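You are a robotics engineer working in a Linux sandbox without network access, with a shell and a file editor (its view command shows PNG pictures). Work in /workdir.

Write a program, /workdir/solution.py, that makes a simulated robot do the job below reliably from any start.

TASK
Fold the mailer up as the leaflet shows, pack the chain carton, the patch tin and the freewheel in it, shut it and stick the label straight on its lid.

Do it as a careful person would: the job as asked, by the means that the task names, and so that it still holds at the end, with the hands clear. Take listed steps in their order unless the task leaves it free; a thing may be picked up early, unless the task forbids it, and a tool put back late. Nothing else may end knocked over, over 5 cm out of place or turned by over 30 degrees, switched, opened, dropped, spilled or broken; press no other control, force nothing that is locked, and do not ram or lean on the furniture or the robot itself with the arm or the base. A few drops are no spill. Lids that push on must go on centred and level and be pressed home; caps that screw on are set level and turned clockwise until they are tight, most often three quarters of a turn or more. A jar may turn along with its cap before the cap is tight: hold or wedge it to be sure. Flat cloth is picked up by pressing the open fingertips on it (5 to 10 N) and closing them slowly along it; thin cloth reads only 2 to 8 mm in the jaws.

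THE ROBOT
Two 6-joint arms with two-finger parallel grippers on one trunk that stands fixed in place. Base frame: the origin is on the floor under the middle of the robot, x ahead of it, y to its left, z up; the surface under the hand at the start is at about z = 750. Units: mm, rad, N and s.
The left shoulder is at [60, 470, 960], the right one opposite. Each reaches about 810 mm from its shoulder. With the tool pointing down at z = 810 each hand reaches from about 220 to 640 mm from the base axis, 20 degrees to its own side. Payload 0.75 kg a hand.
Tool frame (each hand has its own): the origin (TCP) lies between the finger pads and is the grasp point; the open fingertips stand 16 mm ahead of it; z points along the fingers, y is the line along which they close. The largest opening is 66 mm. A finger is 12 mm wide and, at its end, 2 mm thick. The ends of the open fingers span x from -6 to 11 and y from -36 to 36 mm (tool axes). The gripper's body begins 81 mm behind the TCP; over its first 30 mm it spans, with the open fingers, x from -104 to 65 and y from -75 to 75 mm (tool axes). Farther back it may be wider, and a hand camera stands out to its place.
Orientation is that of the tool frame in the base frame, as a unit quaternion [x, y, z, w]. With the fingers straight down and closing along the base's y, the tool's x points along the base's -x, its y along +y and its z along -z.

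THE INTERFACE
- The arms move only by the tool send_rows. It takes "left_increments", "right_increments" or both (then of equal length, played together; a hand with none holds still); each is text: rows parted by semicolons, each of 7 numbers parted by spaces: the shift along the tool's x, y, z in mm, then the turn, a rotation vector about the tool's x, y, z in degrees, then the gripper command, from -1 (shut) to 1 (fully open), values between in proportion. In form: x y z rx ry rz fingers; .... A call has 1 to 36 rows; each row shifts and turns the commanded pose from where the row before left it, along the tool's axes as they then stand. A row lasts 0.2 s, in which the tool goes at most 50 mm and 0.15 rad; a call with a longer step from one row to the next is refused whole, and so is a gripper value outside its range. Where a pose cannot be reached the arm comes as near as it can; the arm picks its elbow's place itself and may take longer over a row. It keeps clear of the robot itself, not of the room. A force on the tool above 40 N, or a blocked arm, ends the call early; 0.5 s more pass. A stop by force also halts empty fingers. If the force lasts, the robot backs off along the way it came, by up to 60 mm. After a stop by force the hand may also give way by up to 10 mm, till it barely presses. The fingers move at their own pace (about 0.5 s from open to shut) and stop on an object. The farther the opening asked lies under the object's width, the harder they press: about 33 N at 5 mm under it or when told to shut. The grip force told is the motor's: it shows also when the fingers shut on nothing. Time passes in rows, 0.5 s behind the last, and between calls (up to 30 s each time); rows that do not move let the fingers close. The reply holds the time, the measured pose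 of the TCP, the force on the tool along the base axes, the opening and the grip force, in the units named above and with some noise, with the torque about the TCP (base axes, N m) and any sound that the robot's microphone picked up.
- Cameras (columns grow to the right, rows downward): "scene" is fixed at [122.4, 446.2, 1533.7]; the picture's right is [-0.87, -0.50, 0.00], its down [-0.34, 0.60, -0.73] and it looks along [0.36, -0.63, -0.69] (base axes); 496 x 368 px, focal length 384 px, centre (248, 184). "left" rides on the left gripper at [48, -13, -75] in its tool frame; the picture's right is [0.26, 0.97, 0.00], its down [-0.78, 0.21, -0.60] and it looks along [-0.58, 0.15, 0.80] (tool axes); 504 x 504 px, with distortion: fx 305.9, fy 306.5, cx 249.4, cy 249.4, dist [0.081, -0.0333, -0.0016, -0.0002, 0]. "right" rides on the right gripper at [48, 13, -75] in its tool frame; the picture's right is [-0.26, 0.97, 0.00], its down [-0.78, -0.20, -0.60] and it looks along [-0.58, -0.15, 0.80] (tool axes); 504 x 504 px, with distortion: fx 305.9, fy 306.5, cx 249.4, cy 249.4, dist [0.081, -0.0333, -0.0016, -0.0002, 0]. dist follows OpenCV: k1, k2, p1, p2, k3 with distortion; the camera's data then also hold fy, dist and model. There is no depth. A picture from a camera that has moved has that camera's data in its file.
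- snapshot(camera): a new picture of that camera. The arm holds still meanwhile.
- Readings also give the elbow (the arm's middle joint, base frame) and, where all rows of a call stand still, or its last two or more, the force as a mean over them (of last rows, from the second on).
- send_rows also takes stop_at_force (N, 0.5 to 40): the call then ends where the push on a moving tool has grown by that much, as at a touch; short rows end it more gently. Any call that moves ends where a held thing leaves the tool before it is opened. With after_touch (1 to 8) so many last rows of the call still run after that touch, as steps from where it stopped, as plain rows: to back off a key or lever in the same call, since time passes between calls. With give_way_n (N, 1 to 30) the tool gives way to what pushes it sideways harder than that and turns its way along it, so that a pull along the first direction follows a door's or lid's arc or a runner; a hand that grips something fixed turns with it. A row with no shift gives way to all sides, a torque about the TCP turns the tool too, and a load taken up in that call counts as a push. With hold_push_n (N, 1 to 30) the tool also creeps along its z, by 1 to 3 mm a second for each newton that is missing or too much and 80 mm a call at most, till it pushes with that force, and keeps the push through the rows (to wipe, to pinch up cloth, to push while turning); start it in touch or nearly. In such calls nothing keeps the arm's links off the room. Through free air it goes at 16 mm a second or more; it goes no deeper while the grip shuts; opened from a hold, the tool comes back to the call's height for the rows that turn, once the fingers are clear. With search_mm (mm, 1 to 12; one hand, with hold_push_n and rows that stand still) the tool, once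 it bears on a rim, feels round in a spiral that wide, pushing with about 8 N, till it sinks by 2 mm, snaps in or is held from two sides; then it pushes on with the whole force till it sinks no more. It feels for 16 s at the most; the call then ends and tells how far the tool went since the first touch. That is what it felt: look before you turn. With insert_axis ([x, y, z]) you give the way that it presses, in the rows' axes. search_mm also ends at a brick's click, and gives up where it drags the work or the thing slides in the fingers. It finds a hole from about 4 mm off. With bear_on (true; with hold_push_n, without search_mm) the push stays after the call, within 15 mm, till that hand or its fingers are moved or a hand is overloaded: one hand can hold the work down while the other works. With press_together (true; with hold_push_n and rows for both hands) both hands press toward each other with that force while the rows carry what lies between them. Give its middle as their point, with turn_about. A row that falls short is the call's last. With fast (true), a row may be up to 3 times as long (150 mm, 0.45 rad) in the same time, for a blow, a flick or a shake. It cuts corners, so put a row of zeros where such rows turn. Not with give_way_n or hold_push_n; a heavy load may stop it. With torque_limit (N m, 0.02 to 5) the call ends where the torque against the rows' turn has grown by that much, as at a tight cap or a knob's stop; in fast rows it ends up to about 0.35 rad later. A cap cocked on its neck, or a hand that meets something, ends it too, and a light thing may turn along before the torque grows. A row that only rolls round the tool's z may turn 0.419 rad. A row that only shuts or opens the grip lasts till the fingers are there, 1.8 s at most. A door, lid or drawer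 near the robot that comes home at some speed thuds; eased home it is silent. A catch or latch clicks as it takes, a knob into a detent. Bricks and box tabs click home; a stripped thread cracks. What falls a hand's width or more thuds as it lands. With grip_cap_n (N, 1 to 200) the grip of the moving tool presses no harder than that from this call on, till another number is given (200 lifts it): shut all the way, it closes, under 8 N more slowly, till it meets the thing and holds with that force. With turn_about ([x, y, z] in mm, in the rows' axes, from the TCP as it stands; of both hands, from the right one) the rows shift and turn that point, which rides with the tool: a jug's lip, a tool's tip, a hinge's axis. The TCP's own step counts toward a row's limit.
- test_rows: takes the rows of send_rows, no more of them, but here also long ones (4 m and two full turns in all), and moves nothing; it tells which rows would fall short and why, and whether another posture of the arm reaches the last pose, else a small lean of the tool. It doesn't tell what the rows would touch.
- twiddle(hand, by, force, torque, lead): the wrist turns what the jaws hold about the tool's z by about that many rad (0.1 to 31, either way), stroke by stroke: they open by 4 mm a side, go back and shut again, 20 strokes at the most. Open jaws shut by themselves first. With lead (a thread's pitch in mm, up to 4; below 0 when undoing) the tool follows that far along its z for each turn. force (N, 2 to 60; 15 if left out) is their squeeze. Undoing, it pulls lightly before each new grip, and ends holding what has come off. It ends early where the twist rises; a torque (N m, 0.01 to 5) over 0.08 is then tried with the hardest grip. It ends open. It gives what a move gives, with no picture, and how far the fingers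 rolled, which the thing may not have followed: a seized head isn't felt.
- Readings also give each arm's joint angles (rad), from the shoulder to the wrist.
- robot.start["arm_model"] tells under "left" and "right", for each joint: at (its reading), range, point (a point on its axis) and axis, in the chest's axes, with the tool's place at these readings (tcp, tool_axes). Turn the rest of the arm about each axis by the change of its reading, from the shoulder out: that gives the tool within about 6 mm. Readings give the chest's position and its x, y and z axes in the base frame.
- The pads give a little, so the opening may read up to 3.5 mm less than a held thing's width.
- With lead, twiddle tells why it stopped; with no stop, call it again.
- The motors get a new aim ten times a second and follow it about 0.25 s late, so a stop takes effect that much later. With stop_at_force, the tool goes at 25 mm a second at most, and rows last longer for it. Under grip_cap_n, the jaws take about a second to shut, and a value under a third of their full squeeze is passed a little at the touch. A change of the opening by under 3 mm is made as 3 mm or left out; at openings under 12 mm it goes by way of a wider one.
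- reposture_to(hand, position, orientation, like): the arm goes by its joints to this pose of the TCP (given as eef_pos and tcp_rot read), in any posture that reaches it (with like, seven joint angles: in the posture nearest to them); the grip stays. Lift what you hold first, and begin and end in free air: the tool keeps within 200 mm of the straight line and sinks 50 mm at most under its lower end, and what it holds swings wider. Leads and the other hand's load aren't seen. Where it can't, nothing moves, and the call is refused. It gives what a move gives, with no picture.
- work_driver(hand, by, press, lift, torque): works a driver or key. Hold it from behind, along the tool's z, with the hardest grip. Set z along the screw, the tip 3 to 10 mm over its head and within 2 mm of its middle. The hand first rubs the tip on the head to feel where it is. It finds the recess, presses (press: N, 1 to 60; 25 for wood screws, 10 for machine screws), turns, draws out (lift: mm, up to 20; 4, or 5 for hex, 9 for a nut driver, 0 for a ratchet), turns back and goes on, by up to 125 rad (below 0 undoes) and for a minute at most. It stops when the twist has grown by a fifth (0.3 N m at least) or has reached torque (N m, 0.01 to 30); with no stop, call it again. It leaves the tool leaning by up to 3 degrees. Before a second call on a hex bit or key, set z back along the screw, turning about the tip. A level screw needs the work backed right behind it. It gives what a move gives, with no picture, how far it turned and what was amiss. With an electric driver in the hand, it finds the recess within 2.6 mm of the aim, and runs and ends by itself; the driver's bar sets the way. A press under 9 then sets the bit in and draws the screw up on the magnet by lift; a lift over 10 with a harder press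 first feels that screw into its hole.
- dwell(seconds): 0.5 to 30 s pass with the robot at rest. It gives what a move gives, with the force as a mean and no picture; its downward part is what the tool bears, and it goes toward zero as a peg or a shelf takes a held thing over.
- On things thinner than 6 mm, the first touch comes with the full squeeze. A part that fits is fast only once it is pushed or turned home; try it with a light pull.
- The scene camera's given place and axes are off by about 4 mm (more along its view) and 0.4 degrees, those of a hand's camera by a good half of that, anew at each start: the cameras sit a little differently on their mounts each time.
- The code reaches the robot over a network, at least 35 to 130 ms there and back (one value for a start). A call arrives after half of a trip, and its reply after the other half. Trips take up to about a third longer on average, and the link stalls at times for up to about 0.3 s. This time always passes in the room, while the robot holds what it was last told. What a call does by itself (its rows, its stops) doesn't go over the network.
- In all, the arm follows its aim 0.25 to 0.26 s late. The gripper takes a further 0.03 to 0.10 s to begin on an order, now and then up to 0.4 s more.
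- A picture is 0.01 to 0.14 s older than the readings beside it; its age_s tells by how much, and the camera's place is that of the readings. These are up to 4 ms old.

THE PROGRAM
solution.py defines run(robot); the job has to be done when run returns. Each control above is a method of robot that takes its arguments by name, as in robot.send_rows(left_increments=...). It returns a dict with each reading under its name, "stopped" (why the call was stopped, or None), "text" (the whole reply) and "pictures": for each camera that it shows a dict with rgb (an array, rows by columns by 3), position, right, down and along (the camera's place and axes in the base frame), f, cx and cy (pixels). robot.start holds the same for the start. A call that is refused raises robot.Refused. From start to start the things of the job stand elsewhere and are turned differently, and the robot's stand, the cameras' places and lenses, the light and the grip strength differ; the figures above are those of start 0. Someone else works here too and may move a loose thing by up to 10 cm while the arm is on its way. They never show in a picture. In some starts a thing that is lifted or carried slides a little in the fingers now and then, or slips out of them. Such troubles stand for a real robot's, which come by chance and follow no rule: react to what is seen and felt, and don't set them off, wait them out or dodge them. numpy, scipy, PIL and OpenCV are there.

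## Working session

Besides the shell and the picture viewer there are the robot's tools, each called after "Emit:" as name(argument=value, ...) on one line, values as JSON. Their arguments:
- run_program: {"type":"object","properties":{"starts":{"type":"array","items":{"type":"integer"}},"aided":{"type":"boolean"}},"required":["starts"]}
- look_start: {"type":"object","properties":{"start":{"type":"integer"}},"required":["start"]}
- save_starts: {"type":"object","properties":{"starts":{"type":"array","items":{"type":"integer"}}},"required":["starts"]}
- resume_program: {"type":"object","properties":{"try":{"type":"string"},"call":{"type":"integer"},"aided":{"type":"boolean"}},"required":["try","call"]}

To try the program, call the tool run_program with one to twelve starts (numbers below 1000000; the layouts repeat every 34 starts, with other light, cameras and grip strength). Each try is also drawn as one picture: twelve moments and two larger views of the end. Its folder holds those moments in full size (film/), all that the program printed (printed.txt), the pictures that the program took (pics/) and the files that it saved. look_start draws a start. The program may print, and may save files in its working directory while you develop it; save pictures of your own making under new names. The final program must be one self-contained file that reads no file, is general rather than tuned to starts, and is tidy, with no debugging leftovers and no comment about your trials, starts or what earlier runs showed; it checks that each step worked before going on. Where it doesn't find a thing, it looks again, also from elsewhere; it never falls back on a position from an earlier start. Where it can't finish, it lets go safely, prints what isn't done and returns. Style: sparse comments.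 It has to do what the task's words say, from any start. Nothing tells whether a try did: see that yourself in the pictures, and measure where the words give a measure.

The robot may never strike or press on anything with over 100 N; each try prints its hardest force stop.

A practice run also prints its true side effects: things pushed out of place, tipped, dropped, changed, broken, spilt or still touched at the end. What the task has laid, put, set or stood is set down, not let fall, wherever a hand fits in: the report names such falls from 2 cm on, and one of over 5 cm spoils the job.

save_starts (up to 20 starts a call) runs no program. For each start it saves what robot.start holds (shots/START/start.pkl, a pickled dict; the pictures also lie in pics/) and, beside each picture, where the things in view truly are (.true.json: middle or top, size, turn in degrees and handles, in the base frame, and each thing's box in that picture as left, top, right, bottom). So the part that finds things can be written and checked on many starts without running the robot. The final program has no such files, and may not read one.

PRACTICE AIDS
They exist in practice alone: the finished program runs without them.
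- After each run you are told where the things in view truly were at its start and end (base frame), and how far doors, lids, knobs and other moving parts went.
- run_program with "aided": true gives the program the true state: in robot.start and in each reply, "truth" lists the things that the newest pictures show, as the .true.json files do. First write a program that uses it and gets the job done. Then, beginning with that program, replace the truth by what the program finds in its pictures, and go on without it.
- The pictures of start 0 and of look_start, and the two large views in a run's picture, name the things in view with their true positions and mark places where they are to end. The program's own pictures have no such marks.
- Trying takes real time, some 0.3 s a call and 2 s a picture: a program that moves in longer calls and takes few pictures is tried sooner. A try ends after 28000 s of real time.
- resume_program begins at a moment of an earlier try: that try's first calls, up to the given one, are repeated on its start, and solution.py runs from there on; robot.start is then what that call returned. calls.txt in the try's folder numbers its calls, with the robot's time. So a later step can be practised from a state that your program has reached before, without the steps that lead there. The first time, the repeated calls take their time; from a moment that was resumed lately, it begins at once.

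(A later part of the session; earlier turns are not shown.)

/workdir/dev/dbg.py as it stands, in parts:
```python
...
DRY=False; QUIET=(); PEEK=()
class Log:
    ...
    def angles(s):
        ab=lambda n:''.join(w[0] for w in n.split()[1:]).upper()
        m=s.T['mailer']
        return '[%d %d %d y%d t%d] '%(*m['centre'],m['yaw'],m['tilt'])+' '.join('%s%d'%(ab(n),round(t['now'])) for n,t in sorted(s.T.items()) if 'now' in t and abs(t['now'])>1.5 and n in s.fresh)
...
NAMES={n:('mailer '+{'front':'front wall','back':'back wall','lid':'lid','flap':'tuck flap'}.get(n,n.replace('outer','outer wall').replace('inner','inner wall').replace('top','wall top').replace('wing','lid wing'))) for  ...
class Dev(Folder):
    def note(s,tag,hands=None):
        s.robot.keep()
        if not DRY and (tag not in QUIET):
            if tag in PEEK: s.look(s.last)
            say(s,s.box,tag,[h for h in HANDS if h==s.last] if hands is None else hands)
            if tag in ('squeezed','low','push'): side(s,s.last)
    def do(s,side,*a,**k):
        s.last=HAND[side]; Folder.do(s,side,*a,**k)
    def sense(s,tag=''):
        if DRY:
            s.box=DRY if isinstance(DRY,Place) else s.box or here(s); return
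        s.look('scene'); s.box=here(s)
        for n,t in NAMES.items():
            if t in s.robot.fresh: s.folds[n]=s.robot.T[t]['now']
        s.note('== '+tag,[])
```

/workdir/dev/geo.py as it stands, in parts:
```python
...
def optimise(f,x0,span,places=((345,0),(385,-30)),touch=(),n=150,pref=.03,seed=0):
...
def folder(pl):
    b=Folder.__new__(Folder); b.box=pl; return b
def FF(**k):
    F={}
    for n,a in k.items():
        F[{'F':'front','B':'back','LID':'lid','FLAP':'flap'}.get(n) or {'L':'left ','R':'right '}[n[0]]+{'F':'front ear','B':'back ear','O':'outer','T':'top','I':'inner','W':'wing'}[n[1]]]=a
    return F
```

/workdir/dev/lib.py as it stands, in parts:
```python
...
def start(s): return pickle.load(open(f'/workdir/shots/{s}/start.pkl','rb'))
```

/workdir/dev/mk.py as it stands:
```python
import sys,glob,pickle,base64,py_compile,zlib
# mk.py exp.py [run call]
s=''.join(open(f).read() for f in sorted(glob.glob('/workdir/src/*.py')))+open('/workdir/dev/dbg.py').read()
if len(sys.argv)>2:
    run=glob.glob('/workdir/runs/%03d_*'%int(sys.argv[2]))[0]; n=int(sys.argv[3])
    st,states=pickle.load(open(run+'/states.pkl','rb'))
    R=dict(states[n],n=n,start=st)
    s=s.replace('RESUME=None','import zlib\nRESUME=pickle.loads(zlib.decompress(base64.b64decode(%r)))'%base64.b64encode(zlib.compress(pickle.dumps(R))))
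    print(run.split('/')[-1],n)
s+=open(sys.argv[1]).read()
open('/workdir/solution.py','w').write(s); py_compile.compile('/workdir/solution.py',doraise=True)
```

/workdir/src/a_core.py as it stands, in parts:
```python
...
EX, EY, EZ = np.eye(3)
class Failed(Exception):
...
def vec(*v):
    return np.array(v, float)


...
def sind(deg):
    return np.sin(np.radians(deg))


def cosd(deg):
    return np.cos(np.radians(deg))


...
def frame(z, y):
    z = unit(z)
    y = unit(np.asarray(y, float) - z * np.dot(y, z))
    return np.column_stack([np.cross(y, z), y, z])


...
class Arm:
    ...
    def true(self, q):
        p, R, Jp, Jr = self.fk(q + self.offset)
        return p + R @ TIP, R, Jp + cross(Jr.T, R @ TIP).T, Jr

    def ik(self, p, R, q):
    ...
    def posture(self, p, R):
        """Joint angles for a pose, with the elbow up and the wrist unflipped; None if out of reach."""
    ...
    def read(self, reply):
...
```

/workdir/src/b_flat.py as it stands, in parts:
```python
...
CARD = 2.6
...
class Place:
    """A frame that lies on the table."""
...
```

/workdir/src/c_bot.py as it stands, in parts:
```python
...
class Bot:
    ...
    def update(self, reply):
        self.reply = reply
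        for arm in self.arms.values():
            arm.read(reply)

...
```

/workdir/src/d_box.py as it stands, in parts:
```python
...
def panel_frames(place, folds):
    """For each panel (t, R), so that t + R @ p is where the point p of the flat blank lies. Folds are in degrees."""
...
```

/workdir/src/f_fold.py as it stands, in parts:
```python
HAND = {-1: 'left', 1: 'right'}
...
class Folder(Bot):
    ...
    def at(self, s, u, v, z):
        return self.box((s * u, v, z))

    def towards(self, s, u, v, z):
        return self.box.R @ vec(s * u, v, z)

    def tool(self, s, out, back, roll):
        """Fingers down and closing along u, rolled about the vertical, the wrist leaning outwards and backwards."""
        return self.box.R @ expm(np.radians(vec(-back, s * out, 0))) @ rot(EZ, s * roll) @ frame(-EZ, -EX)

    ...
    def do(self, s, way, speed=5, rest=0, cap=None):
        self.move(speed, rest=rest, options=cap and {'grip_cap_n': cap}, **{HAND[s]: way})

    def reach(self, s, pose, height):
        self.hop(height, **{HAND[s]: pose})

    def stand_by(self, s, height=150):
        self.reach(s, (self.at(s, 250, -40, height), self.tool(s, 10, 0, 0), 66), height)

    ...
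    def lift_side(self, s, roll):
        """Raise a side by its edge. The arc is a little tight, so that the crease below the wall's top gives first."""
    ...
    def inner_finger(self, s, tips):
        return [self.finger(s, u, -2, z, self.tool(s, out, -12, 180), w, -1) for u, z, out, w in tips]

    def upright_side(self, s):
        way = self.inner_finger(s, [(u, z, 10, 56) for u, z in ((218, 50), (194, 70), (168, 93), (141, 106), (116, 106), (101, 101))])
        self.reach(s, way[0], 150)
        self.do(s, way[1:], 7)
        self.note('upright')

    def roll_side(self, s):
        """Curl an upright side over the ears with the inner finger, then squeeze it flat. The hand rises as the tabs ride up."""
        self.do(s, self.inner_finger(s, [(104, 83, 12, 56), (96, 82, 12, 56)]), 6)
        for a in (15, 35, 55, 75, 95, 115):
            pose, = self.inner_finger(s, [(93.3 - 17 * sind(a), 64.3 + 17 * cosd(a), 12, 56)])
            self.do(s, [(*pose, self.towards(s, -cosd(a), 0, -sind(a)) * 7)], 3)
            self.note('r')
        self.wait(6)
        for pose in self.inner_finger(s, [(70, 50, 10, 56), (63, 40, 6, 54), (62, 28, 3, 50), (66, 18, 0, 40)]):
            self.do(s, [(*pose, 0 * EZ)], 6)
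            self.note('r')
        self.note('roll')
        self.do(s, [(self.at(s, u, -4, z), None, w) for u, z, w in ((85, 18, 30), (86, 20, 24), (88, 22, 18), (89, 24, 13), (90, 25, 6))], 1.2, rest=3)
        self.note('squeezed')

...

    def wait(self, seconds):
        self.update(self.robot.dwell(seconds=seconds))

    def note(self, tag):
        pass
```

```bash
cd /workdir && python3 - <<'E'
s=open('src/f_fold.py').read()
old=s[s.index("    def roll_side("):s.index("    def wait(")]
new='''    def curl_side(self, s, angles):
        """Bend the wall's top over, pushing close to its crease, or the weaker crease beyond would give instead."""
        way = [(*self.inner_finger(s, [(93.3 - 17 * sind(a), 64.3 + 17 * cosd(a), 12, 56)])[0], self.towards(s, -cosd(a), 0, -sind(a)) * 7)
               for a in angles]
        self.do(s, way, 3)
        self.note('curl')

    def roll_side(self, s):
        way = self.inner_finger(s, [(71, 52, 10, 56), (63, 40, 6, 54), (62, 28, 3, 50), (66, 18, 0, 40)])
        self.do(s, [(*way[0], -4 * EZ), (*way[1], 0 * EZ)], 4)
        self.wait(6)
        self.note('curl')
        self.do(s, way[2:], 6)
        self.do(s, [(self.at(s, u, -4, z), None, w) for u, z, w in ((84, 17, 30), (85, 18, 22), (87, 19, 14))], 1.2, rest=2)
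        self.note('squeezed')

    def click_tabs(self, s):
        """Pinch the rolled wall at its foot and slide down to start the tabs, then press them home from above."""
        clicks, R = 0, self.tool(s, 0, -12, 180)
        for attempt in range(3):
            for z in (14, 10):
                self.do(s, [(None, None, 24, 0 * EZ), (None,), (self.at(s, 88, -4, z), R), (None, None, 0)], rest=5)
                self.note('low')
            self.do(s, [(None, None, None, -36 * EZ)], rest=3)
            self.note('push')
            clicks += self.reply['text'].count('click')
            self.do(s, [(None, None, None, 0 * EZ), (None, None, 24), (None,), (self.at(s, 89, -4, 80),), (None, None, 0), (None,), (None,)], 12)
            self.do(s, [(self.at(s, 88, -4, 68),), (None, None, None, -32 * EZ)], 4, rest=2)
            self.note('push')
            clicks += self.reply['text'].count('click')
            self.do(s, [(None, None, None, 0 * EZ), (self.at(s, 89, -4, 80),), (None, None, 24), (None,)], 12)
            if clicks > 1:
                self.folds.update({HAND[s] + ' outer': 90, HAND[s] + ' top': 86, HAND[s] + ' inner': 94, HAND[s] + ' back ear': 90})
                return
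        raise Failed('the tabs do not click')

    def hold_side(self, s):
        self.reach(s, (self.at(s, 90, -4, 80), self.tool(s, 0, -12, 180), 30), 80)
        self.do(s, [(self.at(s, 90, -4, 25),), (None, None, 0), (None,), (None,), (None,), (None, None, None, -18 * EZ)], 12)

'''
s=s.replace(old,new)
s=s.replace("(116, 106), (101, 101))])","(116, 104), (104, 90))])")
open('src/f_fold.py','w').write(s)
E
cat > dev/e38.py <<'E'
PEEK=('curl','squeezed'); QUIET=('side',)
@guarded
def run(b,robot,V):
    b.hold_side(1)
    p,R=b.arms['left'].aim
    b.do(-1,[(p-50*R[:,2],),(b.at(-1,130,-25,100),)],15); b.sense()
    b.lift_side(-1,180); b.sense('lifted')
    if DRY: b.folds.update({'left outer':0,'left top':0,'left inner':0})
    b.upright_side(-1); b.curl_side(-1,(-12,15,35,55)); b.curl_side(-1,(75,95)); b.roll_side(-1); b.click_tabs(-1); b.stand_by(-1)
    b.do(1,[(None,None,30,0*EZ),(None,),(b.at(1,90,-4,80),)],12); b.stand_by(1); b.sense()
E
python3 dev/mk.py dev/e38.py 75 387 && python3 dev/dry.py
```

```text
075_start19 387
FAILED the tabs do not click
```

Emit:
resume_program(try="075_start19", call=387, aided=true)

```text
start 19: the program ran to its end; ended at 756 s after 90 calls; force stops 0; side effects: spares box right side is still touched; spares box right inner is still touched; picture: runs/076_start19/film.png
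truly, at the start (base frame, mm): mailer middle [372.0, -137.0, 751.0], turned -95.0 degrees; chain carton middle [560.0, 206.0, 759.0], turned 68.0 degrees; mailer inside top [376.0, -137.0, 753.0], turned -95.0 degrees; patch tin middle [429.0, 210.0, 758.0], turned 79.0 degrees; freewheel middle [348.0, 291.0, 758.0], turned 173.0 degrees; mailer left inner wall middle [390.0, 56.0, 751.0], turned to 0.0 degrees (shut 90.0, open 0.0); mailer left wall top middle [387.0, 22.0, 751.0], turned to 0.0 degrees (shut 90.0, open 0.0); mailer left outer wall middle [383.0, -13.0, 751.0], turned to -0.0 degrees (shut 90.0, open 0.0); mailer left front ear middle [296.0, -14.0, 751.0], turned to -0.0 degrees (shut 90.0, open 0.0); mailer front wall middle [284.0, -129.0, 751.0], turned to 0.0 degrees (shut 90.0, open 0.0); mailer right front ear middle [275.0, -243.0, 751.0], turned to -0.0 degrees (shut 90.0, open 0.0); mailer left back ear middle [469.0, -31.0, 751.0], turned to 0.0 degrees (shut 90.0, open 0.0); mailer right outer wall middle [360.0, -261.0, 751.0], turned to -0.0 degrees (shut 90.0, open 0.0); mailer back wall middle [460.0, -145.0, 751.0], turned to -0.0 degrees (shut 90.0, open 0.0); mailer right wall top middle [357.0, -296.0, 751.0], turned to 0.0 degrees (shut 90.0, open 0.0); mailer right back ear middle [447.0, -260.0, 751.0], turned to 0.0 degrees (shut 90.0, open 0.0)
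truly, at the end (base frame, mm): mailer middle [366.0, -2.0, 751.0], turned -89.0 degrees; chain carton middle [560.0, 206.0, 759.0], turned 68.0 degrees; mailer inside top [370.0, -2.0, 753.0], turned -89.0 degrees; patch tin middle [440.0, 252.0, 758.0], turned 64.0 degrees; freewheel middle [348.0, 291.0, 758.0], turned 173.0 degrees; label middle [484.0, -493.0, 825.0], turned -111.0 degrees; mailer right inner wall middle [367.0, -88.0, 784.0], turned to 91.7 degrees (shut 90.0, open 0.0); mailer right outer wall middle [367.0, -95.0, 783.0], turned to 90.0 degrees (shut 90.0, open 0.0); mailer right wall top middle [367.0, -91.0, 815.0], turned to 88.7 degrees (shut 90.0, open 0.0); mailer left wall top middle [364.0, 88.0, 814.0], turned to 92.0 degrees (shut 90.0, open 0.0); mailer left inner wall middle [364.0, 85.0, 783.0], turned to 87.4 degrees (shut 90.0, open 0.0); mailer left outer wall middle [364.0, 92.0, 783.0], turned to 89.6 degrees (shut 90.0, open 0.0); mailer left lid wing middle [421.0, 104.0, 870.0], turned to 0.6 degrees (shut 90.0, open 0.0); mailer front wall middle [309.0, -3.0, 783.0], turned to 89.6 degrees (shut 90.0, open 0.0); mailer lid middle [423.0, -1.0, 869.0], turned to -0.7 degrees (shut 90.0, open 0.0); mailer back wall middle [422.0, -1.0, 783.0], turned to 90.0 degrees (shut 90.0, open 0.0)
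truly, parts that move: mailer left inner wall turns from 90 (shut) to 0 (open) degrees: 0 at the start, 0 to 109.1 on the way, 87.4 at the end; mailer left wall top turns from 90 (shut) to 0 (open) degrees: 0 at the start, 0 to 99.1 on the way, 92 at the end; mailer left outer wall turns from 90 (shut) to 0 (open) degrees: -0 at the start, -0 to 90.4 on the way, 89.6 at the end; mailer left front ear turns from 90 (shut) to 0 (open) degrees: -0 at the start, -0 to 90.2 on the way, 89.5 at the end; mailer front wall turns from 90 (shut) to 0 (open) degrees: 0 at the start, 0 to 89.6 on the way, 89.6 at the end; mailer right front ear turns from 90 (shut) to 0 (open) degrees: -0 at the start, -0 to 89.6 on the way, 89.5 at the end; mailer left back ear turns from 90 (shut) to 0 (open) degrees: 0 at the start, 0 to 92 on the way, 89.6 at the end; mailer right outer wall turns from 90 (shut) to 0 (open) degrees: -0 at the start, -0 to 90.3 on the way, 90 at the end
 -7  6] w56 [367 -2 751 y-89 t0] LBE92 LFE90 LIW10 LOW90 LWT57 RFE90 RIW93 ROW90 RWT87 
432 curl l [-103.3   -3.1   57.2] e[ 0.5 -1.7  0.1] F[ 1 -1  8] w56 [367 -2 751 y-89 t0] FW90 LBE92 LFE90 LIW9 LOW90 LWT99 RIW93 ROW90 RWT87 
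436 curl l [-86.4  -0.3  42.8] e[3.4 1.4 5.6] F[-3 -2  3] w54 [367 -2 751 y-89 t0] FW90 LBE92 LFE90 LIW29 LOW90 LWT99 RIW93 ROW90 RWT87 
441 squeezed l [-85.7  -2.1  24.2] e[1.3 1.9 5.2] F[ 9  5 -4] w17 [367 -2 752 y-89 t0] FW90 LBE90 LFE90 LIW90 LOW89 LWT79 RIW93 ROW90 RWT87 
   tab u74.5 z2.8
443 low l [-89.2  -0.5  22.8] e[-1.2  3.5  8.8] F[-5 -4 16] w8 [367 -2 751 y-89 t0] FW90 LBE90 LFE90 LIW109 LOW90 LWT71 RIW93 ROW90 RWT88 
   tab u87.0 z2.2
445 low l [-90.5  -3.3  11.3] e[-2.5  0.7  1.3] F[ 1 -1  9] w8 [367 -1 751 y-89 t0] BW90 FW90 LBE90 LFE90 LIW100 LOW90 LWT80 RIW92 ROW90 RWT88 heard: click, click
   tab u87.1 z1.2
447 push l [-90.8  -3.1  10.8] e[-2.8  0.9  0.8] F[ 3  2 26] w8 [367 -1 751 y-89 t0] BW90 FW90 LBE90 LFE90 LIW99 LOW90 LWT81 RIW92 ROW90 RWT88 
   tab u87.0 z1.1
451 push l [-89.   -2.2  66.6] e[-1.   1.8 -1.4] F[11  9 27] w0 [366 -1 751 y-89 t0] FW90 LBE90 LFE90 LIW85 LOW90 LWT95 RIW92 ROW90 RWT88 
   tab u86.6 z-0.5
455 low l [-90.4  -2.4  13.8] e[-2.4  1.6 -0.2] F[0 0 3] w8 [366 -1 752 y-89 t0] BW90 FW90 LBE90 LFE90 LIW86 LOW90 LWT94 RIW92 ROW90 RWT88 
   tab u87.0 z-0.5
457 low l [-90.2  -2.   11.9] e[-2.1  2.   1.9] F[-2 -1  9] w8 [366 -1 751 y-89 t0] BW90 FW90 LBE90 LFE90 LIW87 LOW90 LWT94 RIW92 ROW90 RWT88 
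   tab u87.0 z-0.4
459 push l [-90.6  -2.2  10.5] e[-2.6  1.8  0.5] F[ 9  7 25] w8 [366 -1 751 y-89 t0] BW90 FW90 LBE90 LFE90 LIW87 LOW90 LWT94 RIW92 ROW90 RWT88 
   tab u87.1 z-0.4
463 push l [-90.6  -2.7  67. ] e[-2.6  1.3 -1. ] F[ 4  5 27] w0 [366 -1 751 y-89 t0] FW90 LBE90 LFE90 LIW87 LOW90 LWT94 RIW92 ROW90 RWT88 
   tab u87.0 z-0.4
467 low l [-89.9  -2.7  14.3] e[-1.9  1.3  0.3] F[-1  0  6] w8 [366 -2 751 y-89 t0] BW90 FW90 LBE90 LFE90 LIW87 LOW90 LWT94 RIW92 ROW90 RWT89 
   tab u87.0 z-0.4
469 low l [-89.6  -2.2  12. ] e[-1.5  1.8  2. ] F[ 0  0 12] w8 [366 -2 751 y-89 t0] BW90 FW90 LBE90 LFE90 LIW88 LOW90 LWT93 RIW92 ROW90 RWT89 
   tab u87.0 z-0.3
471 push l [-90.3  -2.4  10.6] e[-2.3  1.6  0.6] F[ 7  6 24] w8 [366 -2 751 y-89 t0] BW90 FW90 LBE90 LFE90 LIW87 LOW90 LWT93 RIW92 ROW90 RWT89 
   tab u87.1 z-0.3
475 push l [-91.9  -3.7  67. ] e[-3.9  0.3 -1. ] F[ 3  4 30] w0 [366 -2 751 y-89 t0] FW90 LBE90 LFE90 LIW87 LOW90 LWT92 RIW92 ROW90 RWT89 
   tab u85.7 z-0.2
FAILED the tabs do not click
```

```bash
cd /workdir && cat tmp/a.py | head -30; cat dev/lib.py; cat src/b_flat.py; python3 - <<'E'
import pickle,numpy as np
S=pickle.load(open('shots/19/start.pkl','rb'))
print(np.array(S['arm_model']['right']['range']))
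import json,glob
for f in glob.glob('shots/19/pics/*.true.json'):
    t=json.load(open(f)); t=t if isinstance(t,list) else [v for v in t.values() if isinstance(v,list)][0]
    for x in t:
        if not x['name'].startswith('mailer '): print(f[-20:],x)
E
```

```text
exec(open('/workdir/dev/geo.py').read())
_m=margins
def margins(states,pl,touch=()):
    o=_m(states,pl,touch)
    return {k:(d-12 if k.count(':')==2 else d+10 if 'right inner' in k or 'right top' in k or 'right outer' in k or 'right back ear' in k else d) for k,d in o.items()}
_c=clear
def clear(pl,F,lim,**h): return _c(pl,F,35,**h)
def f(pl,u,v,out,back,roll):
    b=folder(pl); S=[]
    for w in (0,45,60,75,90):
        R=b.tool(-1,np.interp(w,(0,45,60,90),(17,10,9,6)),np.interp(w,(0,45,60,90),(14,-26,-26,-22)),180)
        S.append((FF(B=w,F=90,LB=88,LF=90,RF=92,RB=98,RO=45,RT=15,RI=5),dict(left=(*b.on_ear(-1,BACK,w,90,R,37,36),2),right=(b.at(1,u,v,3),b.tool(1,out,back,roll),0))))
    return S
for x0 in ((35,5,15,-12,-165),(35,5,15,-12,165),(30,0,15,-10,-100)):
    optimise(f,x0,(25,20,15,15,30),places=((352,-8),(374,8)),touch=('l:left back ear',),n=120)
import pickle,glob,sys
src=''.join(open(f).read() for f in sorted(glob.glob('/workdir/src/*.py')))
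exec(compile(src,'src','exec'))
np.set_printoptions(suppress=True, precision=2, linewidth=220)
def start(s): return pickle.load(open(f'/workdir/shots/{s}/start.pkl','rb'))


# The flat blank in its own frame: x to the right, y towards the lid, in mm.
CARD = 2.6
HALF_OUTLINE = [
    (0, 287.3), (58, 287.3), (63, 286), (70.5, 281.5), (76.5, 273), (77.5, 255), (77.5, 230.5), (82.5, 230), (82.5, 223),
    (136.3, 204.3), (136.3, 169.5), (126, 154), (115, 139), (104, 129), (93, 123.5), (82.5, 121.5), (82.5, 120),
    (90.3, 120), (90.3, 118), (118.5, 116), (142.5, 102), (142.5, 63), (139.5, 60), (139.5, 58), (156.3, 58), (156.3, 54),
    (163, 53.5), (224.3, 50.5), (224.3, -50.5), (163, -53.5), (156.3, -54), (156.3, -58), (139.5, -58), (139.5, -60),
    (142.5, -63), (142.5, -102), (118.5, -116), (90.3, -118), (90.3, -119.3), (10.5, -119.3), (7.4, -111.9), (0, -108.8)]
OUTLINE = np.array(HALF_OUTLINE + [(-u, v) for u, v in HALF_OUTLINE[-2:0:-1]], float)
RIM, CUT, CREASE = 0, 1, 2


def flat_marks():
    lines = [(a, b, RIM) for a, b in zip(OUTLINE, np.roll(OUTLINE, -1, 0))]
    for s in (-1, 1):
        for t in (-1, 1):
            lines += [((87 * s, 19 * t), (87 * s, 40.5 * t), CUT), ((95 * s, 59 * t), (137 * s, 59 * t), CUT),
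                      ((90 * s, 64 * t), (90 * s, 114 * t), CREASE)]
        lines.append(((81.8 * s, 128), (81.8 * s, 220), CREASE))
    lines += [((-75, v), (75, v), CREASE) for v in (-56.5, 56.5, 119.4, 229.1)]
    marks = []
    for a, b, kind in lines:
        a, d = np.array(a, float), np.subtract(b, a)
        length = np.linalg.norm(d)
        n, d = int(length / 7), d / length
        marks += [(*(a + d * (2 + (i + .5) / n * (length - 4))), -d[1], d[0], kind) for i in range(n)]
    marks = np.array(marks)
    return marks[:, :2], marks[:, 2:4], marks[:, 4].astype(int)


MARKS, MARK_NORMALS, MARK_KINDS = flat_marks()


class Place:
    """A frame that lies on the table."""

    def __init__(self, x, y, yaw):
        self.xyt = vec(x, y, yaw)
        self.origin, self.R = vec(x, y, TABLE), expm(EZ * yaw)

    def __call__(self, p):
        return self.origin + np.asarray(p, float) @ self.R.T

    def flat(self, uv, z=CARD):
        return self.origin + uv @ self.R[:, :2].T + EZ * z

    def local(self, p):
        return (p - self.origin) @ self.R


def card_contrast(pic):
    """Log brightness in which card stands out from wood, and where either is in view."""
    rgb = pic['rgb'].astype(np.float32) + 8
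    soft = cv2.GaussianBlur(rgb, (0, 0), 1.5)
    brown = ((np.log(soft[..., 0] / soft[..., 2]) > .24) & (soft[..., 0] > 60)).astype(np.uint8)
    brown = cv2.morphologyEx(brown, cv2.MORPH_CLOSE, np.ones((9, 9), np.uint8))
    brown = cv2.erode(brown, np.ones((5, 5), np.uint8), borderValue=0)
    return np.log(rgb[..., 2] * .7 + rgb[..., 1] * .3), brown.astype(np.float32)


def search_blank(pic, pose, guess, reach, turn, count=1):
    """The likeliest places of the flat blank round a guess, by its outline."""
    grey, usable = card_contrast(pic)
    res, k = 3.0, int(reach / 3)
    axis = np.arange(-110 - k, 111 + k) * res
    px = project(pic, guess.flat(np.stack(np.meshgrid(axis, axis), -1)), pose)
    seen = cv2.erode((sample(usable, px) > .99).astype(np.uint8), np.ones((3, 3), np.uint8))
    gy, gx = np.gradient(sample(cv2.GaussianBlur(grey, (0, 0), 1.0), px))
    weight = seen / (np.hypot(gx, gy) + .05)
    gx, gy = (cv2.GaussianBlur(g * weight, (0, 0), 1.5) for g in (gx, gy))
    found = []
    for a in np.radians(np.arange(-turn, turn + .1, 2)):
        R = expm(EZ * a)[:2, :2]
        cells = np.round(MARKS[MARK_KINDS == RIM] @ R.T / res).astype(int) + 110
        score = np.zeros((2 * k + 1, 2 * k + 1), np.float32)
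        for (i, j), n in zip(cells, MARK_NORMALS[MARK_KINDS == RIM] @ R.T):
            score -= gx[j:j + 2 * k + 1, i:i + 2 * k + 1] * n[0] + gy[j:j + 2 * k + 1, i:i + 2 * k + 1] * n[1]
        j, i = np.unravel_index(score.argmax(), score.shape)
        found.append((score[j, i], Place(*guess.flat(vec(i - k, j - k) * res)[:2], guess.xyt[2] + a)))
    return [place for _, place in sorted(found, key=lambda f: -f[0])[:count]]


def fit_camera(pic, pose, place, radii=(14, 10, 6, 4, 3, 2.5)):
    """The camera pose that puts the blank's lines on those in the picture, its weight, and the share that fits."""
    grey, usable = card_contrast(pic)
    grey = cv2.GaussianBlur(grey, (0, 0), .7)
    along = MARK_NORMALS[:, ::-1] * [1, -1]
    origin, rows = pose[0], np.arange(len(MARKS))
    for radius in radii:
        s = np.linspace(-1, 1, 41) * (radius + 3)
        ds = s[1] - s[0]
        uv = (MARKS[:, None, None] + s[:, None, None] * MARK_NORMALS[:, None, None]
              + np.linspace(-2.5, 2.5, 5)[:, None] * along[:, None, None])
        px = project(pic, place.flat(uv), pose)
        profile, seen = sample(grey, px).mean(2), sample(usable, px).min(2) > .9
        step = -gaussian_filter1d(profile, .8 / ds, order=1, mode='nearest') / ds
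        line = gaussian_filter1d(profile, 1.5 / ds, order=2, mode='nearest', truncate=6) / ds ** 2 * 2
        r = np.where((MARK_KINDS == RIM)[:, None], step, line) * (np.abs(s) <= radius) * seen
        k = np.clip(r.argmax(1), 1, len(s) - 2)
        a, b, c = r[rows, k - 1], r[rows, k], r[rows, k + 1]
        seen = seen[:, 14:27].all(1)
        good = (a > 0) & (c > 0) & (b > np.where(MARK_KINDS == CREASE, .008, .025)) & seen
        good &= (MARK_KINDS != CREASE) | (radius < 7)
        if good.sum() < 20:
            return pose, np.zeros((6, 6)), 0, 0.0
        offset = s[k] + ds * .5 * (a - c) / np.minimum(a - 2 * b + c, -1e-9)
        X = place.flat(MARKS[good])
        hit = project(pic, place.flat((MARKS + offset[:, None] * MARK_NORMALS)[good]), pose)
        t = project(pic, place.flat((MARKS + along)[good]), pose) - project(pic, X, pose)
        normal = t[:, ::-1] * [1, -1] / np.maximum(np.linalg.norm(t, axis=1), 1e-9)[:, None]
        fit = least_squares(
            lambda x: np.r_[((project(pic, X, nudge(pose, x)) - hit) * normal).sum(1), (pose[0] + x[:3] - origin) / 60],
            np.zeros(6), x_scale=[1, 1, 1, .003, .003, .003], loss='cauchy', f_scale=radius / 5, max_nfev=15)
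        pose = nudge(pose, fit.x)
    fitting = int((np.abs(fit.fun[:-3]) < .8).sum())
    return pose, fit.jac.T @ fit.jac, fitting, fitting / seen.sum()
[[-3.05433  3.05433]
 [-1.81514  1.22173]
 [ 0.       0.     ]
 [ 0.03491  3.10669]
 [-3.05433  3.05433]
 [-1.8326   2.19911]
 [-3.05433  3.05433]]
/000_scene.true.json {'name': 'mailer', 'centre': [372.0, -137.0, 751.0], 'size': [186.0, 113.0, 3.0], 'yaw': -95.0, 'tilt': 0, 'foot_top_z': [750.0, 753.0], 'box': [242, 193, 270, 219]}
/000_scene.true.json {'name': 'chain carton', 'centre': [560.0, 206.0, 759.0], 'size': [100.0, 52.0, 18.0], 'yaw': 68.0, 'tilt': 0, 'foot_top_z': [750.0, 768.0], 'box': [176, 226, 203, 244]}
/000_scene.true.json {'name': 'patch tin', 'centre': [429.0, 210.0, 758.0], 'size': [70.0, 40.0, 17.0], 'yaw': 79.0, 'tilt': 0, 'foot_top_z': [750.0, 767.0], 'box': [208, 236, 226, 251]}
/000_scene.true.json {'name': 'freewheel', 'centre': [348.0, 291.0, 758.0], 'size': [68.0, 68.0, 17.0], 'yaw': 173.0, 'tilt': 0, 'foot_top_z': [750.0, 767.0], 'box': [217, 254, 235, 267]}
/000_right.true.json {'name': 'mailer', 'centre': [372.0, -137.0, 751.0], 'size': [186.0, 113.0, 3.0], 'yaw': -95.0, 'tilt': 0, 'foot_top_z': [750.0, 753.0], 'box': [162, 70, 351, 200]}
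/000_right.true.json {'name': 'chain carton', 'centre': [560.0, 206.0, 759.0], 'size': [100.0, 52.0, 18.0], 'yaw': 68.0, 'tilt': 0, 'foot_top_z': [750.0, 768.0]}
/000_right.true.json {'name': 'patch tin', 'centre': [429.0, 210.0, 758.0], 'size': [70.0, 40.0, 17.0], 'yaw': 79.0, 'tilt': 0, 'foot_top_z': [750.0, 767.0]}
/000_right.true.json {'name': 'freewheel', 'centre': [348.0, 291.0, 758.0], 'size': [68.0, 68.0, 17.0], 'yaw': 173.0, 'tilt': 0, 'foot_top_z': [750.0, 767.0]}
s/000_left.true.json {'name': 'mailer', 'centre': [372.0, -137.0, 751.0], 'size': [186.0, 113.0, 3.0], 'yaw': -95.0, 'tilt': 0, 'foot_top_z': [750.0, 753.0], 'box': [-11, -12, 84, 141]}
s/000_left.true.json {'name': 'chain carton', 'centre': [560.0, 206.0, 759.0], 'size': [100.0, 52.0, 18.0], 'yaw': 68.0, 'tilt': 0, 'foot_top_z': [750.0, 768.0], 'box': [248, 242, 329, 304]}
s/000_left.true.json {'name': 'patch tin', 'centre': [429.0, 210.0, 758.0], 'size': [70.0, 40.0, 17.0], 'yaw': 79.0, 'tilt': 0, 'foot_top_z': [750.0, 767.0], 'box': [293, 162, 367, 219]}
s/000_left.true.json {'name': 'freewheel', 'centre': [348.0, 291.0, 758.0], 'size': [68.0, 68.0, 17.0], 'yaw': 173.0, 'tilt': 0, 'foot_top_z': [750.0, 767.0], 'box': [400, 93, 481, 167]}
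```

```bash
cd /workdir && cat > src/g_lid.py <<'E'


class Closer(Folder):
    def grip_on(self, s, panel, grip, folds):
        """The pose of a pinch (u, v, slant, flip) given on the flat blank. It points at -v, slanting inwards."""
        u, v, slant, flip = grip
        t, R = panel_frames(self.box, {**self.folds, **folds})[panel]
        return t + R @ vec(s * u, v, CARD / 2), R @ frame(vec(-s * sind(slant), -cosd(slant), 0), s * flip * EZ)

    def pinch(self, s, panel, grip, back=35, opening=40):
        p, R = self.grip_on(s, panel, grip, {})
        self.reach(s, (p - back * R[:, 2], R, opening), 150)
        self.do(s, [(p,), (None, None, 0)], 10, rest=4)
        self.note('pinch')

    def guide(self, s, panel, grip, *stops, speed=8):
        """Move a pinched panel through sets of fold angles."""
        way = []
        for folds in stops:
            count = int(max(abs(a - self.folds[name]) for name, a in folds.items()) / 8) + 1
            way += [self.grip_on(s, panel, grip, {name: self.folds[name] + (a - self.folds[name]) * (i + 1) / count for name, a in folds.items()})
                    for i in range(count)]
            self.folds.update(folds)
        self.do(s, way, speed, rest=1)
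        self.note('guide')

    def let_go(self, s, back=40, opening=30):
        p, R = self.arms[HAND[s]].aim
        self.do(s, [(None, None, opening, 0 * EZ), (None,), (p - back * R[:, 2],)], 15)
E
sed -i 's/class Dev(Folder)/class Dev(Closer)/' dev/dbg.py; sed -i 's/b=Folder.__new__(Folder); b.box=pl; return b/b=Closer.__new__(Closer); b.box=pl; b.folds={}; return b/' dev/geo.py
cat > tmp/a.py <<'E'
exec(open('/workdir/dev/geo.py').read())
def reach(h,p,R):
    q=ARMS[h].posture(p,R)
    return (vec(1,.4,1.3,0,1.2,0),-9) if q is None else (q,0)
TR=dict(B=89,F=90,LB=90,LF=90,RF=90,RB=90,RO=90,RT=88,RI=92,LO=90,LT=88,LI=92)
PL=((352,-8),(378,8))
def holder(b,s,back,roll=180): return (b.at(s,90,-22,40),b.tool(s,0,back,roll),8)
def show(S,pl):
    for h in S[0][1]:
        q=None;o=[]
        for F,H in S:
            q=ARMS[h].posture(*H[h][:2]) if q is None else ARMS[h].ik(*H[h][:2],q)[0]; o.append(q)
        if o[0] is not None: print('    ',h,o[0],o[len(o)//2],o[-1])
which=sys.argv[1]
for flip in (1,-1):
    def A(pl,u,v,slant):
        b=folder(pl); S=[]
        for lam in (0,-16,-32,-48):
            F=FF(**TR,LID=lam); S.append((F,dict(left=(*b.grip_on(-1,'left wing',(u,v,slant,flip),F),2),right=holder(b,1,-15))))
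        return S
    def B(pl,u,v,slant,l1,l2,l3,back):
        b=folder(pl); S=[]
        for lam,phi in ((-22,0),(l1,0),(l1,45),(l2,90),((l2+l3)/2,120),(l3,152)):
            F=FF(**TR,LID=lam,RW=phi); S.append((F,dict(right=(*b.grip_on(1,'right wing',(u,v,slant,flip),F),2),left=holder(b,-1,back))))
        return S
    def C(pl,u,v,slant,l1):
        b=folder(pl); S=[]
        for lam,psi in ((5,0),(l1,35),(l1,75),(l1+10,113),(50,113),(68,113)):
            F=FF(**TR,LID=lam,RW=90,LW=90,FLAP=psi); S.append((F,dict(right=(*b.grip_on(1,'flap',(u,v,slant,flip),F),2))))
        return S
    f,x0,sp,t={'A':(A,(120,190,90),(3,8,40),('l:left wing','r:right outer','r:right inner','r:right top','r:right front ear','r:right back ear')),
      'B':(B,(120,194,20,0,8,20,-20),(3,6,30,10,8,15,20),('r:right wing','l:left outer','l:left inner','l:left top','l:left front ear','l:left back ear')),
      'C':(C,(64,253,90,15),(2,5,25,15),('r:flap',))}[which]
    x=optimise(f,x0,sp,places=PL,touch=t,n=120); pl=Place(365,0,-np.pi/2); show(f(pl,*x),pl)
E
(python3 tmp/a.py A; python3 tmp/a.py C) > tmp/o1 2>&1 & python3 tmp/a.py B; wait; cat tmp/o1
```

```text
[120 200  17  -4   8  13 -17] r:f+|flap -12 r:rail|flap -7 r:f+|lid 2 l:f+|front 7 l:f-|front 9
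     right [ 0.55  0.82  0.88  0.46  1.62 -0.98] [ 1.03  0.42  1.57 -0.44  0.98  1.25] [ 1.07  0.73  1.03 -0.43  1.46  2.25]
     left [ 1.06  0.54  1.73 -0.39  0.76 -1.82] [ 1.06  0.54  1.73 -0.39  0.76 -1.82] [ 1.06  0.54  1.73 -0.39  0.76 -1.82]
[120 199   5  -2   0   5 -23] r:q5 -133 r:f-|flap -17 r:f-|lid -1 r:rail|flap -0 l:f+|front 3
     right [0.6  0.95 0.62 0.31 1.85 2.23] [ 0.9   0.53  1.3  -0.06  1.26  4.06] [ 0.95  0.73  0.97 -0.13  1.44  5.2 ]
     left [ 1.1   0.53  1.77 -0.56  0.72 -1.64] [ 1.1   0.53  1.77 -0.56  0.72 -1.64] [ 1.1   0.53  1.77 -0.56  0.72 -1.64]
[120 190  90] r:f-|front 8 r:f+|front 11 l:q1 17 l:q5 20 r:q4 31
     left [ 0.35  0.7   1.92  1.88  1.4  -2.63] [ 0.32  0.8   1.74  1.84  1.39 -1.99] [ 0.31  0.87  1.66  1.83  1.39 -1.69]
     right [ 1.04  0.55  1.7  -0.32  0.78 -1.88] [ 1.04  0.55  1.7  -0.32  0.78 -1.88] [ 1.04  0.55  1.7  -0.32  0.78 -1.88]
[120 191  88] r:f-|front 8 r:f+|front 11 l:d405|table 14 l:q1 17 r:q4 31
     left [0.35 0.71 1.92 1.87 1.37 0.51] [0.32 0.8  1.75 1.81 1.38 1.15] [0.31 0.87 1.66 1.8  1.39 1.45]
     right [ 1.04  0.55  1.7  -0.32  0.78 -1.88] [ 1.04  0.55  1.7  -0.32  0.78 -1.88] [ 1.04  0.55  1.7  -0.32  0.78 -1.88]
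[ 64 254 115  16] r:q5 -172 r:f+|right wing -7 r:f+|lid -4 r:f-|lid 2 r:f-|right wing 6
     right [ 0.53  0.83  1.77  2.2   1.71 -2.74] [ 0.53  0.57  1.83  1.51  1.19 -4.71] [ 0.67  0.53  2.16  2.    0.89 -5.83]
[ 66 252 103  15] r:f-|right wing -5 r:f-|lid 1 r:f+|lid 5 r:f+|right wing 6 r:q5 8
     right [0.5  0.73 1.84 2.1  1.52 0.43] [ 0.52  0.58  1.93  1.77  1.22 -1.75] [ 0.64  0.62  2.17  2.11  1.14 -2.83]
```

```bash
cd /workdir && python3 - <<'E'
exec(open('/workdir/dev/lib.py').read())
import json
best=[]
for s in range(34):
    S=start(s)
    for cam in ('left',):
        t=json.load(open(f'shots/{s}/pics/000_{cam}.true.json')); t=t if isinstance(t,list) else [v for v in t.values() if isinstance(v,list)][0]
        for x in t:
            if x['name']=='freewheel' and 'box' in x:
                b=x['box']
                if min(b)>5 and b[2]<500 and b[3]<400: best.append((b[2]-b[0],s,b))
best.sort(reverse=True); ims=[]
for w,s,b in best[:2]+best[len(best)//2:len(best)//2+1]+best[-1:]:
    im=start(s)['pictures']['left']['rgb']; cx,cy=(b[0]+b[2])//2,(b[1]+b[3])//2; r=int(w*.62)
    im=cv2.getRectSubPix(im,(2*r,2*r),(cx,cy)); ims.append(cv2.resize((255*(im/255.)**.6).astype(np.uint8),(330,330),interpolation=cv2.INTER_CUBIC)); print(s,b)
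cv2.imwrite('tmp/m.png',np.hstack(ims)[...,::-1])
E
```

```text
23 [361, 9, 451, 109]
9 [374, 16, 460, 112]
15 [331, 104, 394, 167]
3 [210, 201, 256, 241]
```

View /workdir/tmp/m.png

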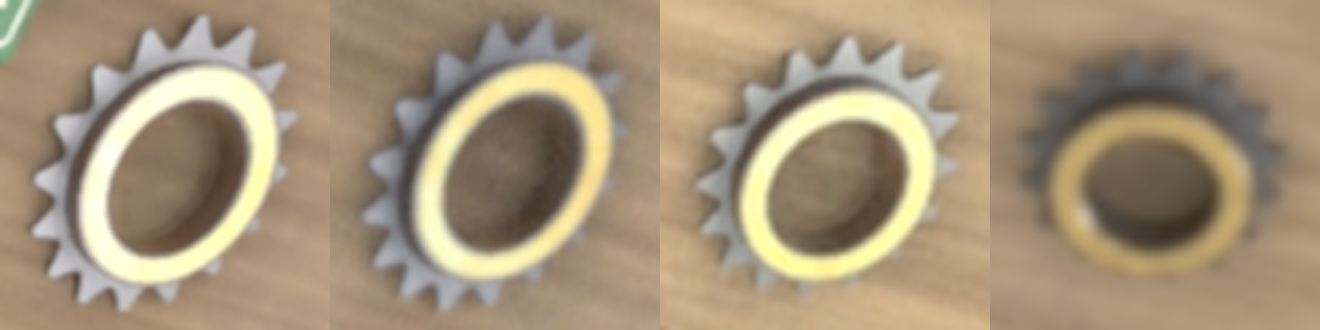

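```bash
cd /workdir && python3 - <<'E'
exec(open('/workdir/dev/lib.py').read())
import json
for s in range(34):
    T={}
    for cam in ('scene','left','right'):
        t=json.load(open(f'shots/{s}/pics/000_{cam}.true.json')); t=t if isinstance(t,list) else [v for v in t.values() if isinstance(v,list)][0]
        T.update({x['name']:x for x in t})
    o='%2d M%d,%d,%d'%(s,*T['mailer']['centre'][:2],T['mailer']['yaw'])
    for n in ('chain carton','patch tin','freewheel'):
        if n not in T: o+=' ?'; continue
        x,y,_=T[n]['centre']; d=np.hypot(x-60,y-470); az=np.degrees(np.arctan2(y-470,x-60))
        o+=' %s%d,%d r%d'%(n[0].upper(),x,y,d)+(' a%d'%((T[n]['yaw']-az+90)%180-90) if n!='freewheel' else '')
    if 'label' in T: o+=' L%d,%d,%d'%(*T['label']['centre'][:2],T['label']['yaw'])
    print(o)
print(sorted(T))
E
```

```text
 0 M432,-256,-90 C341,152 r424 a-34 P535,88 r609 a76 F519,-24 r674 L598,-476,-91
 1 M314,-102,-92 C556,174 r577 a56 P273,184 r356 a-23 F395,204 r427 L508,-374,-80
 2 M324,-147,-121 C341,189 r397 a-18 P461,279 r444 a-1 F591,78 r660 L531,-399,-118
 3 M313,-152,-100 C395,330 r363 a31 P409,183 r451 a41 F481,107 r555 L481,-437,-127
 4 M312,-130,-68 C549,129 r596 a30 P452,244 r452 a-70 F339,257 r351 L544,-439,-117
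 5 M263,-184,-101 C583,157 r609 a-24 P458,130 r523 a-84 F241,92 r419 L386,-462,-100
 6 M386,-155,-93 C546,124 r596 a67 P636,251 r616 a83 F388,163 r449 L401,-515,-99
 7 M320,-212,-122 C524,204 r534 a-34 P577,-25 r715 a8 F402,127 r484 L458,-502,-123
 8 M315,-92,-117 C488,200 r506 a-89 P517,66 r609 a11 F320,163 r402 L340,-441,-107
 9 M317,-195,-67 C437,179 r476 a-55 P600,212 r598 a73 F271,243 r309 L492,-417,-124
10 M394,-172,-108 C502,275 r483 a58 P572,72 r648 a41 F360,173 r422 L541,-463,-59
11 M331,-121,-123 C504,131 r558 a73 P378,319 r352 a19 F378,174 r434 L430,-452,-61
12 M306,-210,-58 C537,195 r550 a60 P308,220 r352 a52 F250,81 r432 L311,-612,-70
13 M328,-123,-129 C601,176 r615 a37 P479,222 r486 a-17 F565,57 r652 L590,-471,-57
14 M365,-140,-114 C435,270 r425 a-56 P612,241 r597 a58 F547,115 r602 L473,-450,-87
15 M304,-133,-104 C595,63 r672 a26 P485,295 r459 a86 F313,210 r362 L529,-491,-122
16 M342,-100,-97 C569,207 r572 a-77 P524,91 r599 a29 F446,192 r475 L512,-478,-55
17 M291,-48,-115 C549,97 r615 a46 P357,296 r344 a22 F243,158 r361 L442,-330,-123
18 M361,-159,-96 C495,85 r580 a-23 P388,229 r407 a-56 F301,275 r310 L474,-525,-80
19 M372,-137,-95 C560,206 r565 a-84 P429,210 r451 a-65 F348,291 r339
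20 M297,-173,-96 C317,125 r430 a-67 P428,145 r490 a-43 F351,249 r365 L453,-517,-126
21 M295,-206,-83 C517,212 r524 a-68 P420,121 r501 a4 F347,224 r378 L374,-526,-119
22 M318,-109,-92 C571,212 r572 a-54 P469,78 r566 a-51 F420,176 r464 L428,-481,-72
23 M353,-85,-101 C570,89 r636 a-3 P257,144 r380 a-37 F290,233 r330 L588,-486,-78
24 M338,-70,-101 C484,123 r547 a-38 P611,98 r664 a-4 F274,225 r325 L397,-486,-76
25 M354,-143,-83 C615,101 r666 a-12 P384,142 r461 a-65 F258,150 r376 L488,-413,-84
26 M243,-110,-75 C473,103 r552 a-47 P556,261 r538 a70 F275,197 r347 L509,-356,-112
27 M277,-207,-64 C364,179 r420 a-72 P609,38 r698 a-73 F225,251 r274 L454,-467,-64
28 M322,-151,-88 C511,102 r582 a49 P308,213 r357 a61 F404,311 r378 L433,-515,-71
29 M308,-129,-100 C505,176 r533 a63 P336,324 r312 a63 F271,162 r373 L535,-447,-78
30 M360,-77,-104 C411,224 r428 a63 P269,327 r253 a62 F287,192 r358 L482,-358,-78
31 M253,-145,-99 C482,60 r588 a-3 P522,202 r534 a47 F278,139 r396 L443,-397,-94
32 M345,-165,-78 C554,107 r613 a-31 P456,100 r541 a29 F283,135 r402 L387,-493,-100
33 M329,-145,-118 C473,114 r545 a-30 P609,244 r593 a73 F275,234 r319 L536,-489,-115
['chain carton', 'freewheel', 'label', 'mailer', 'mailer back wall', 'mailer front wall', 'mailer inside', 'mailer left front ear', 'mailer left inner wall', 'mailer left outer wall', 'mailer left wall top', 'mailer right back ear', 'mailer right front ear', 'mailer right outer wall', 'mailer right wall top', 'patch tin']
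```

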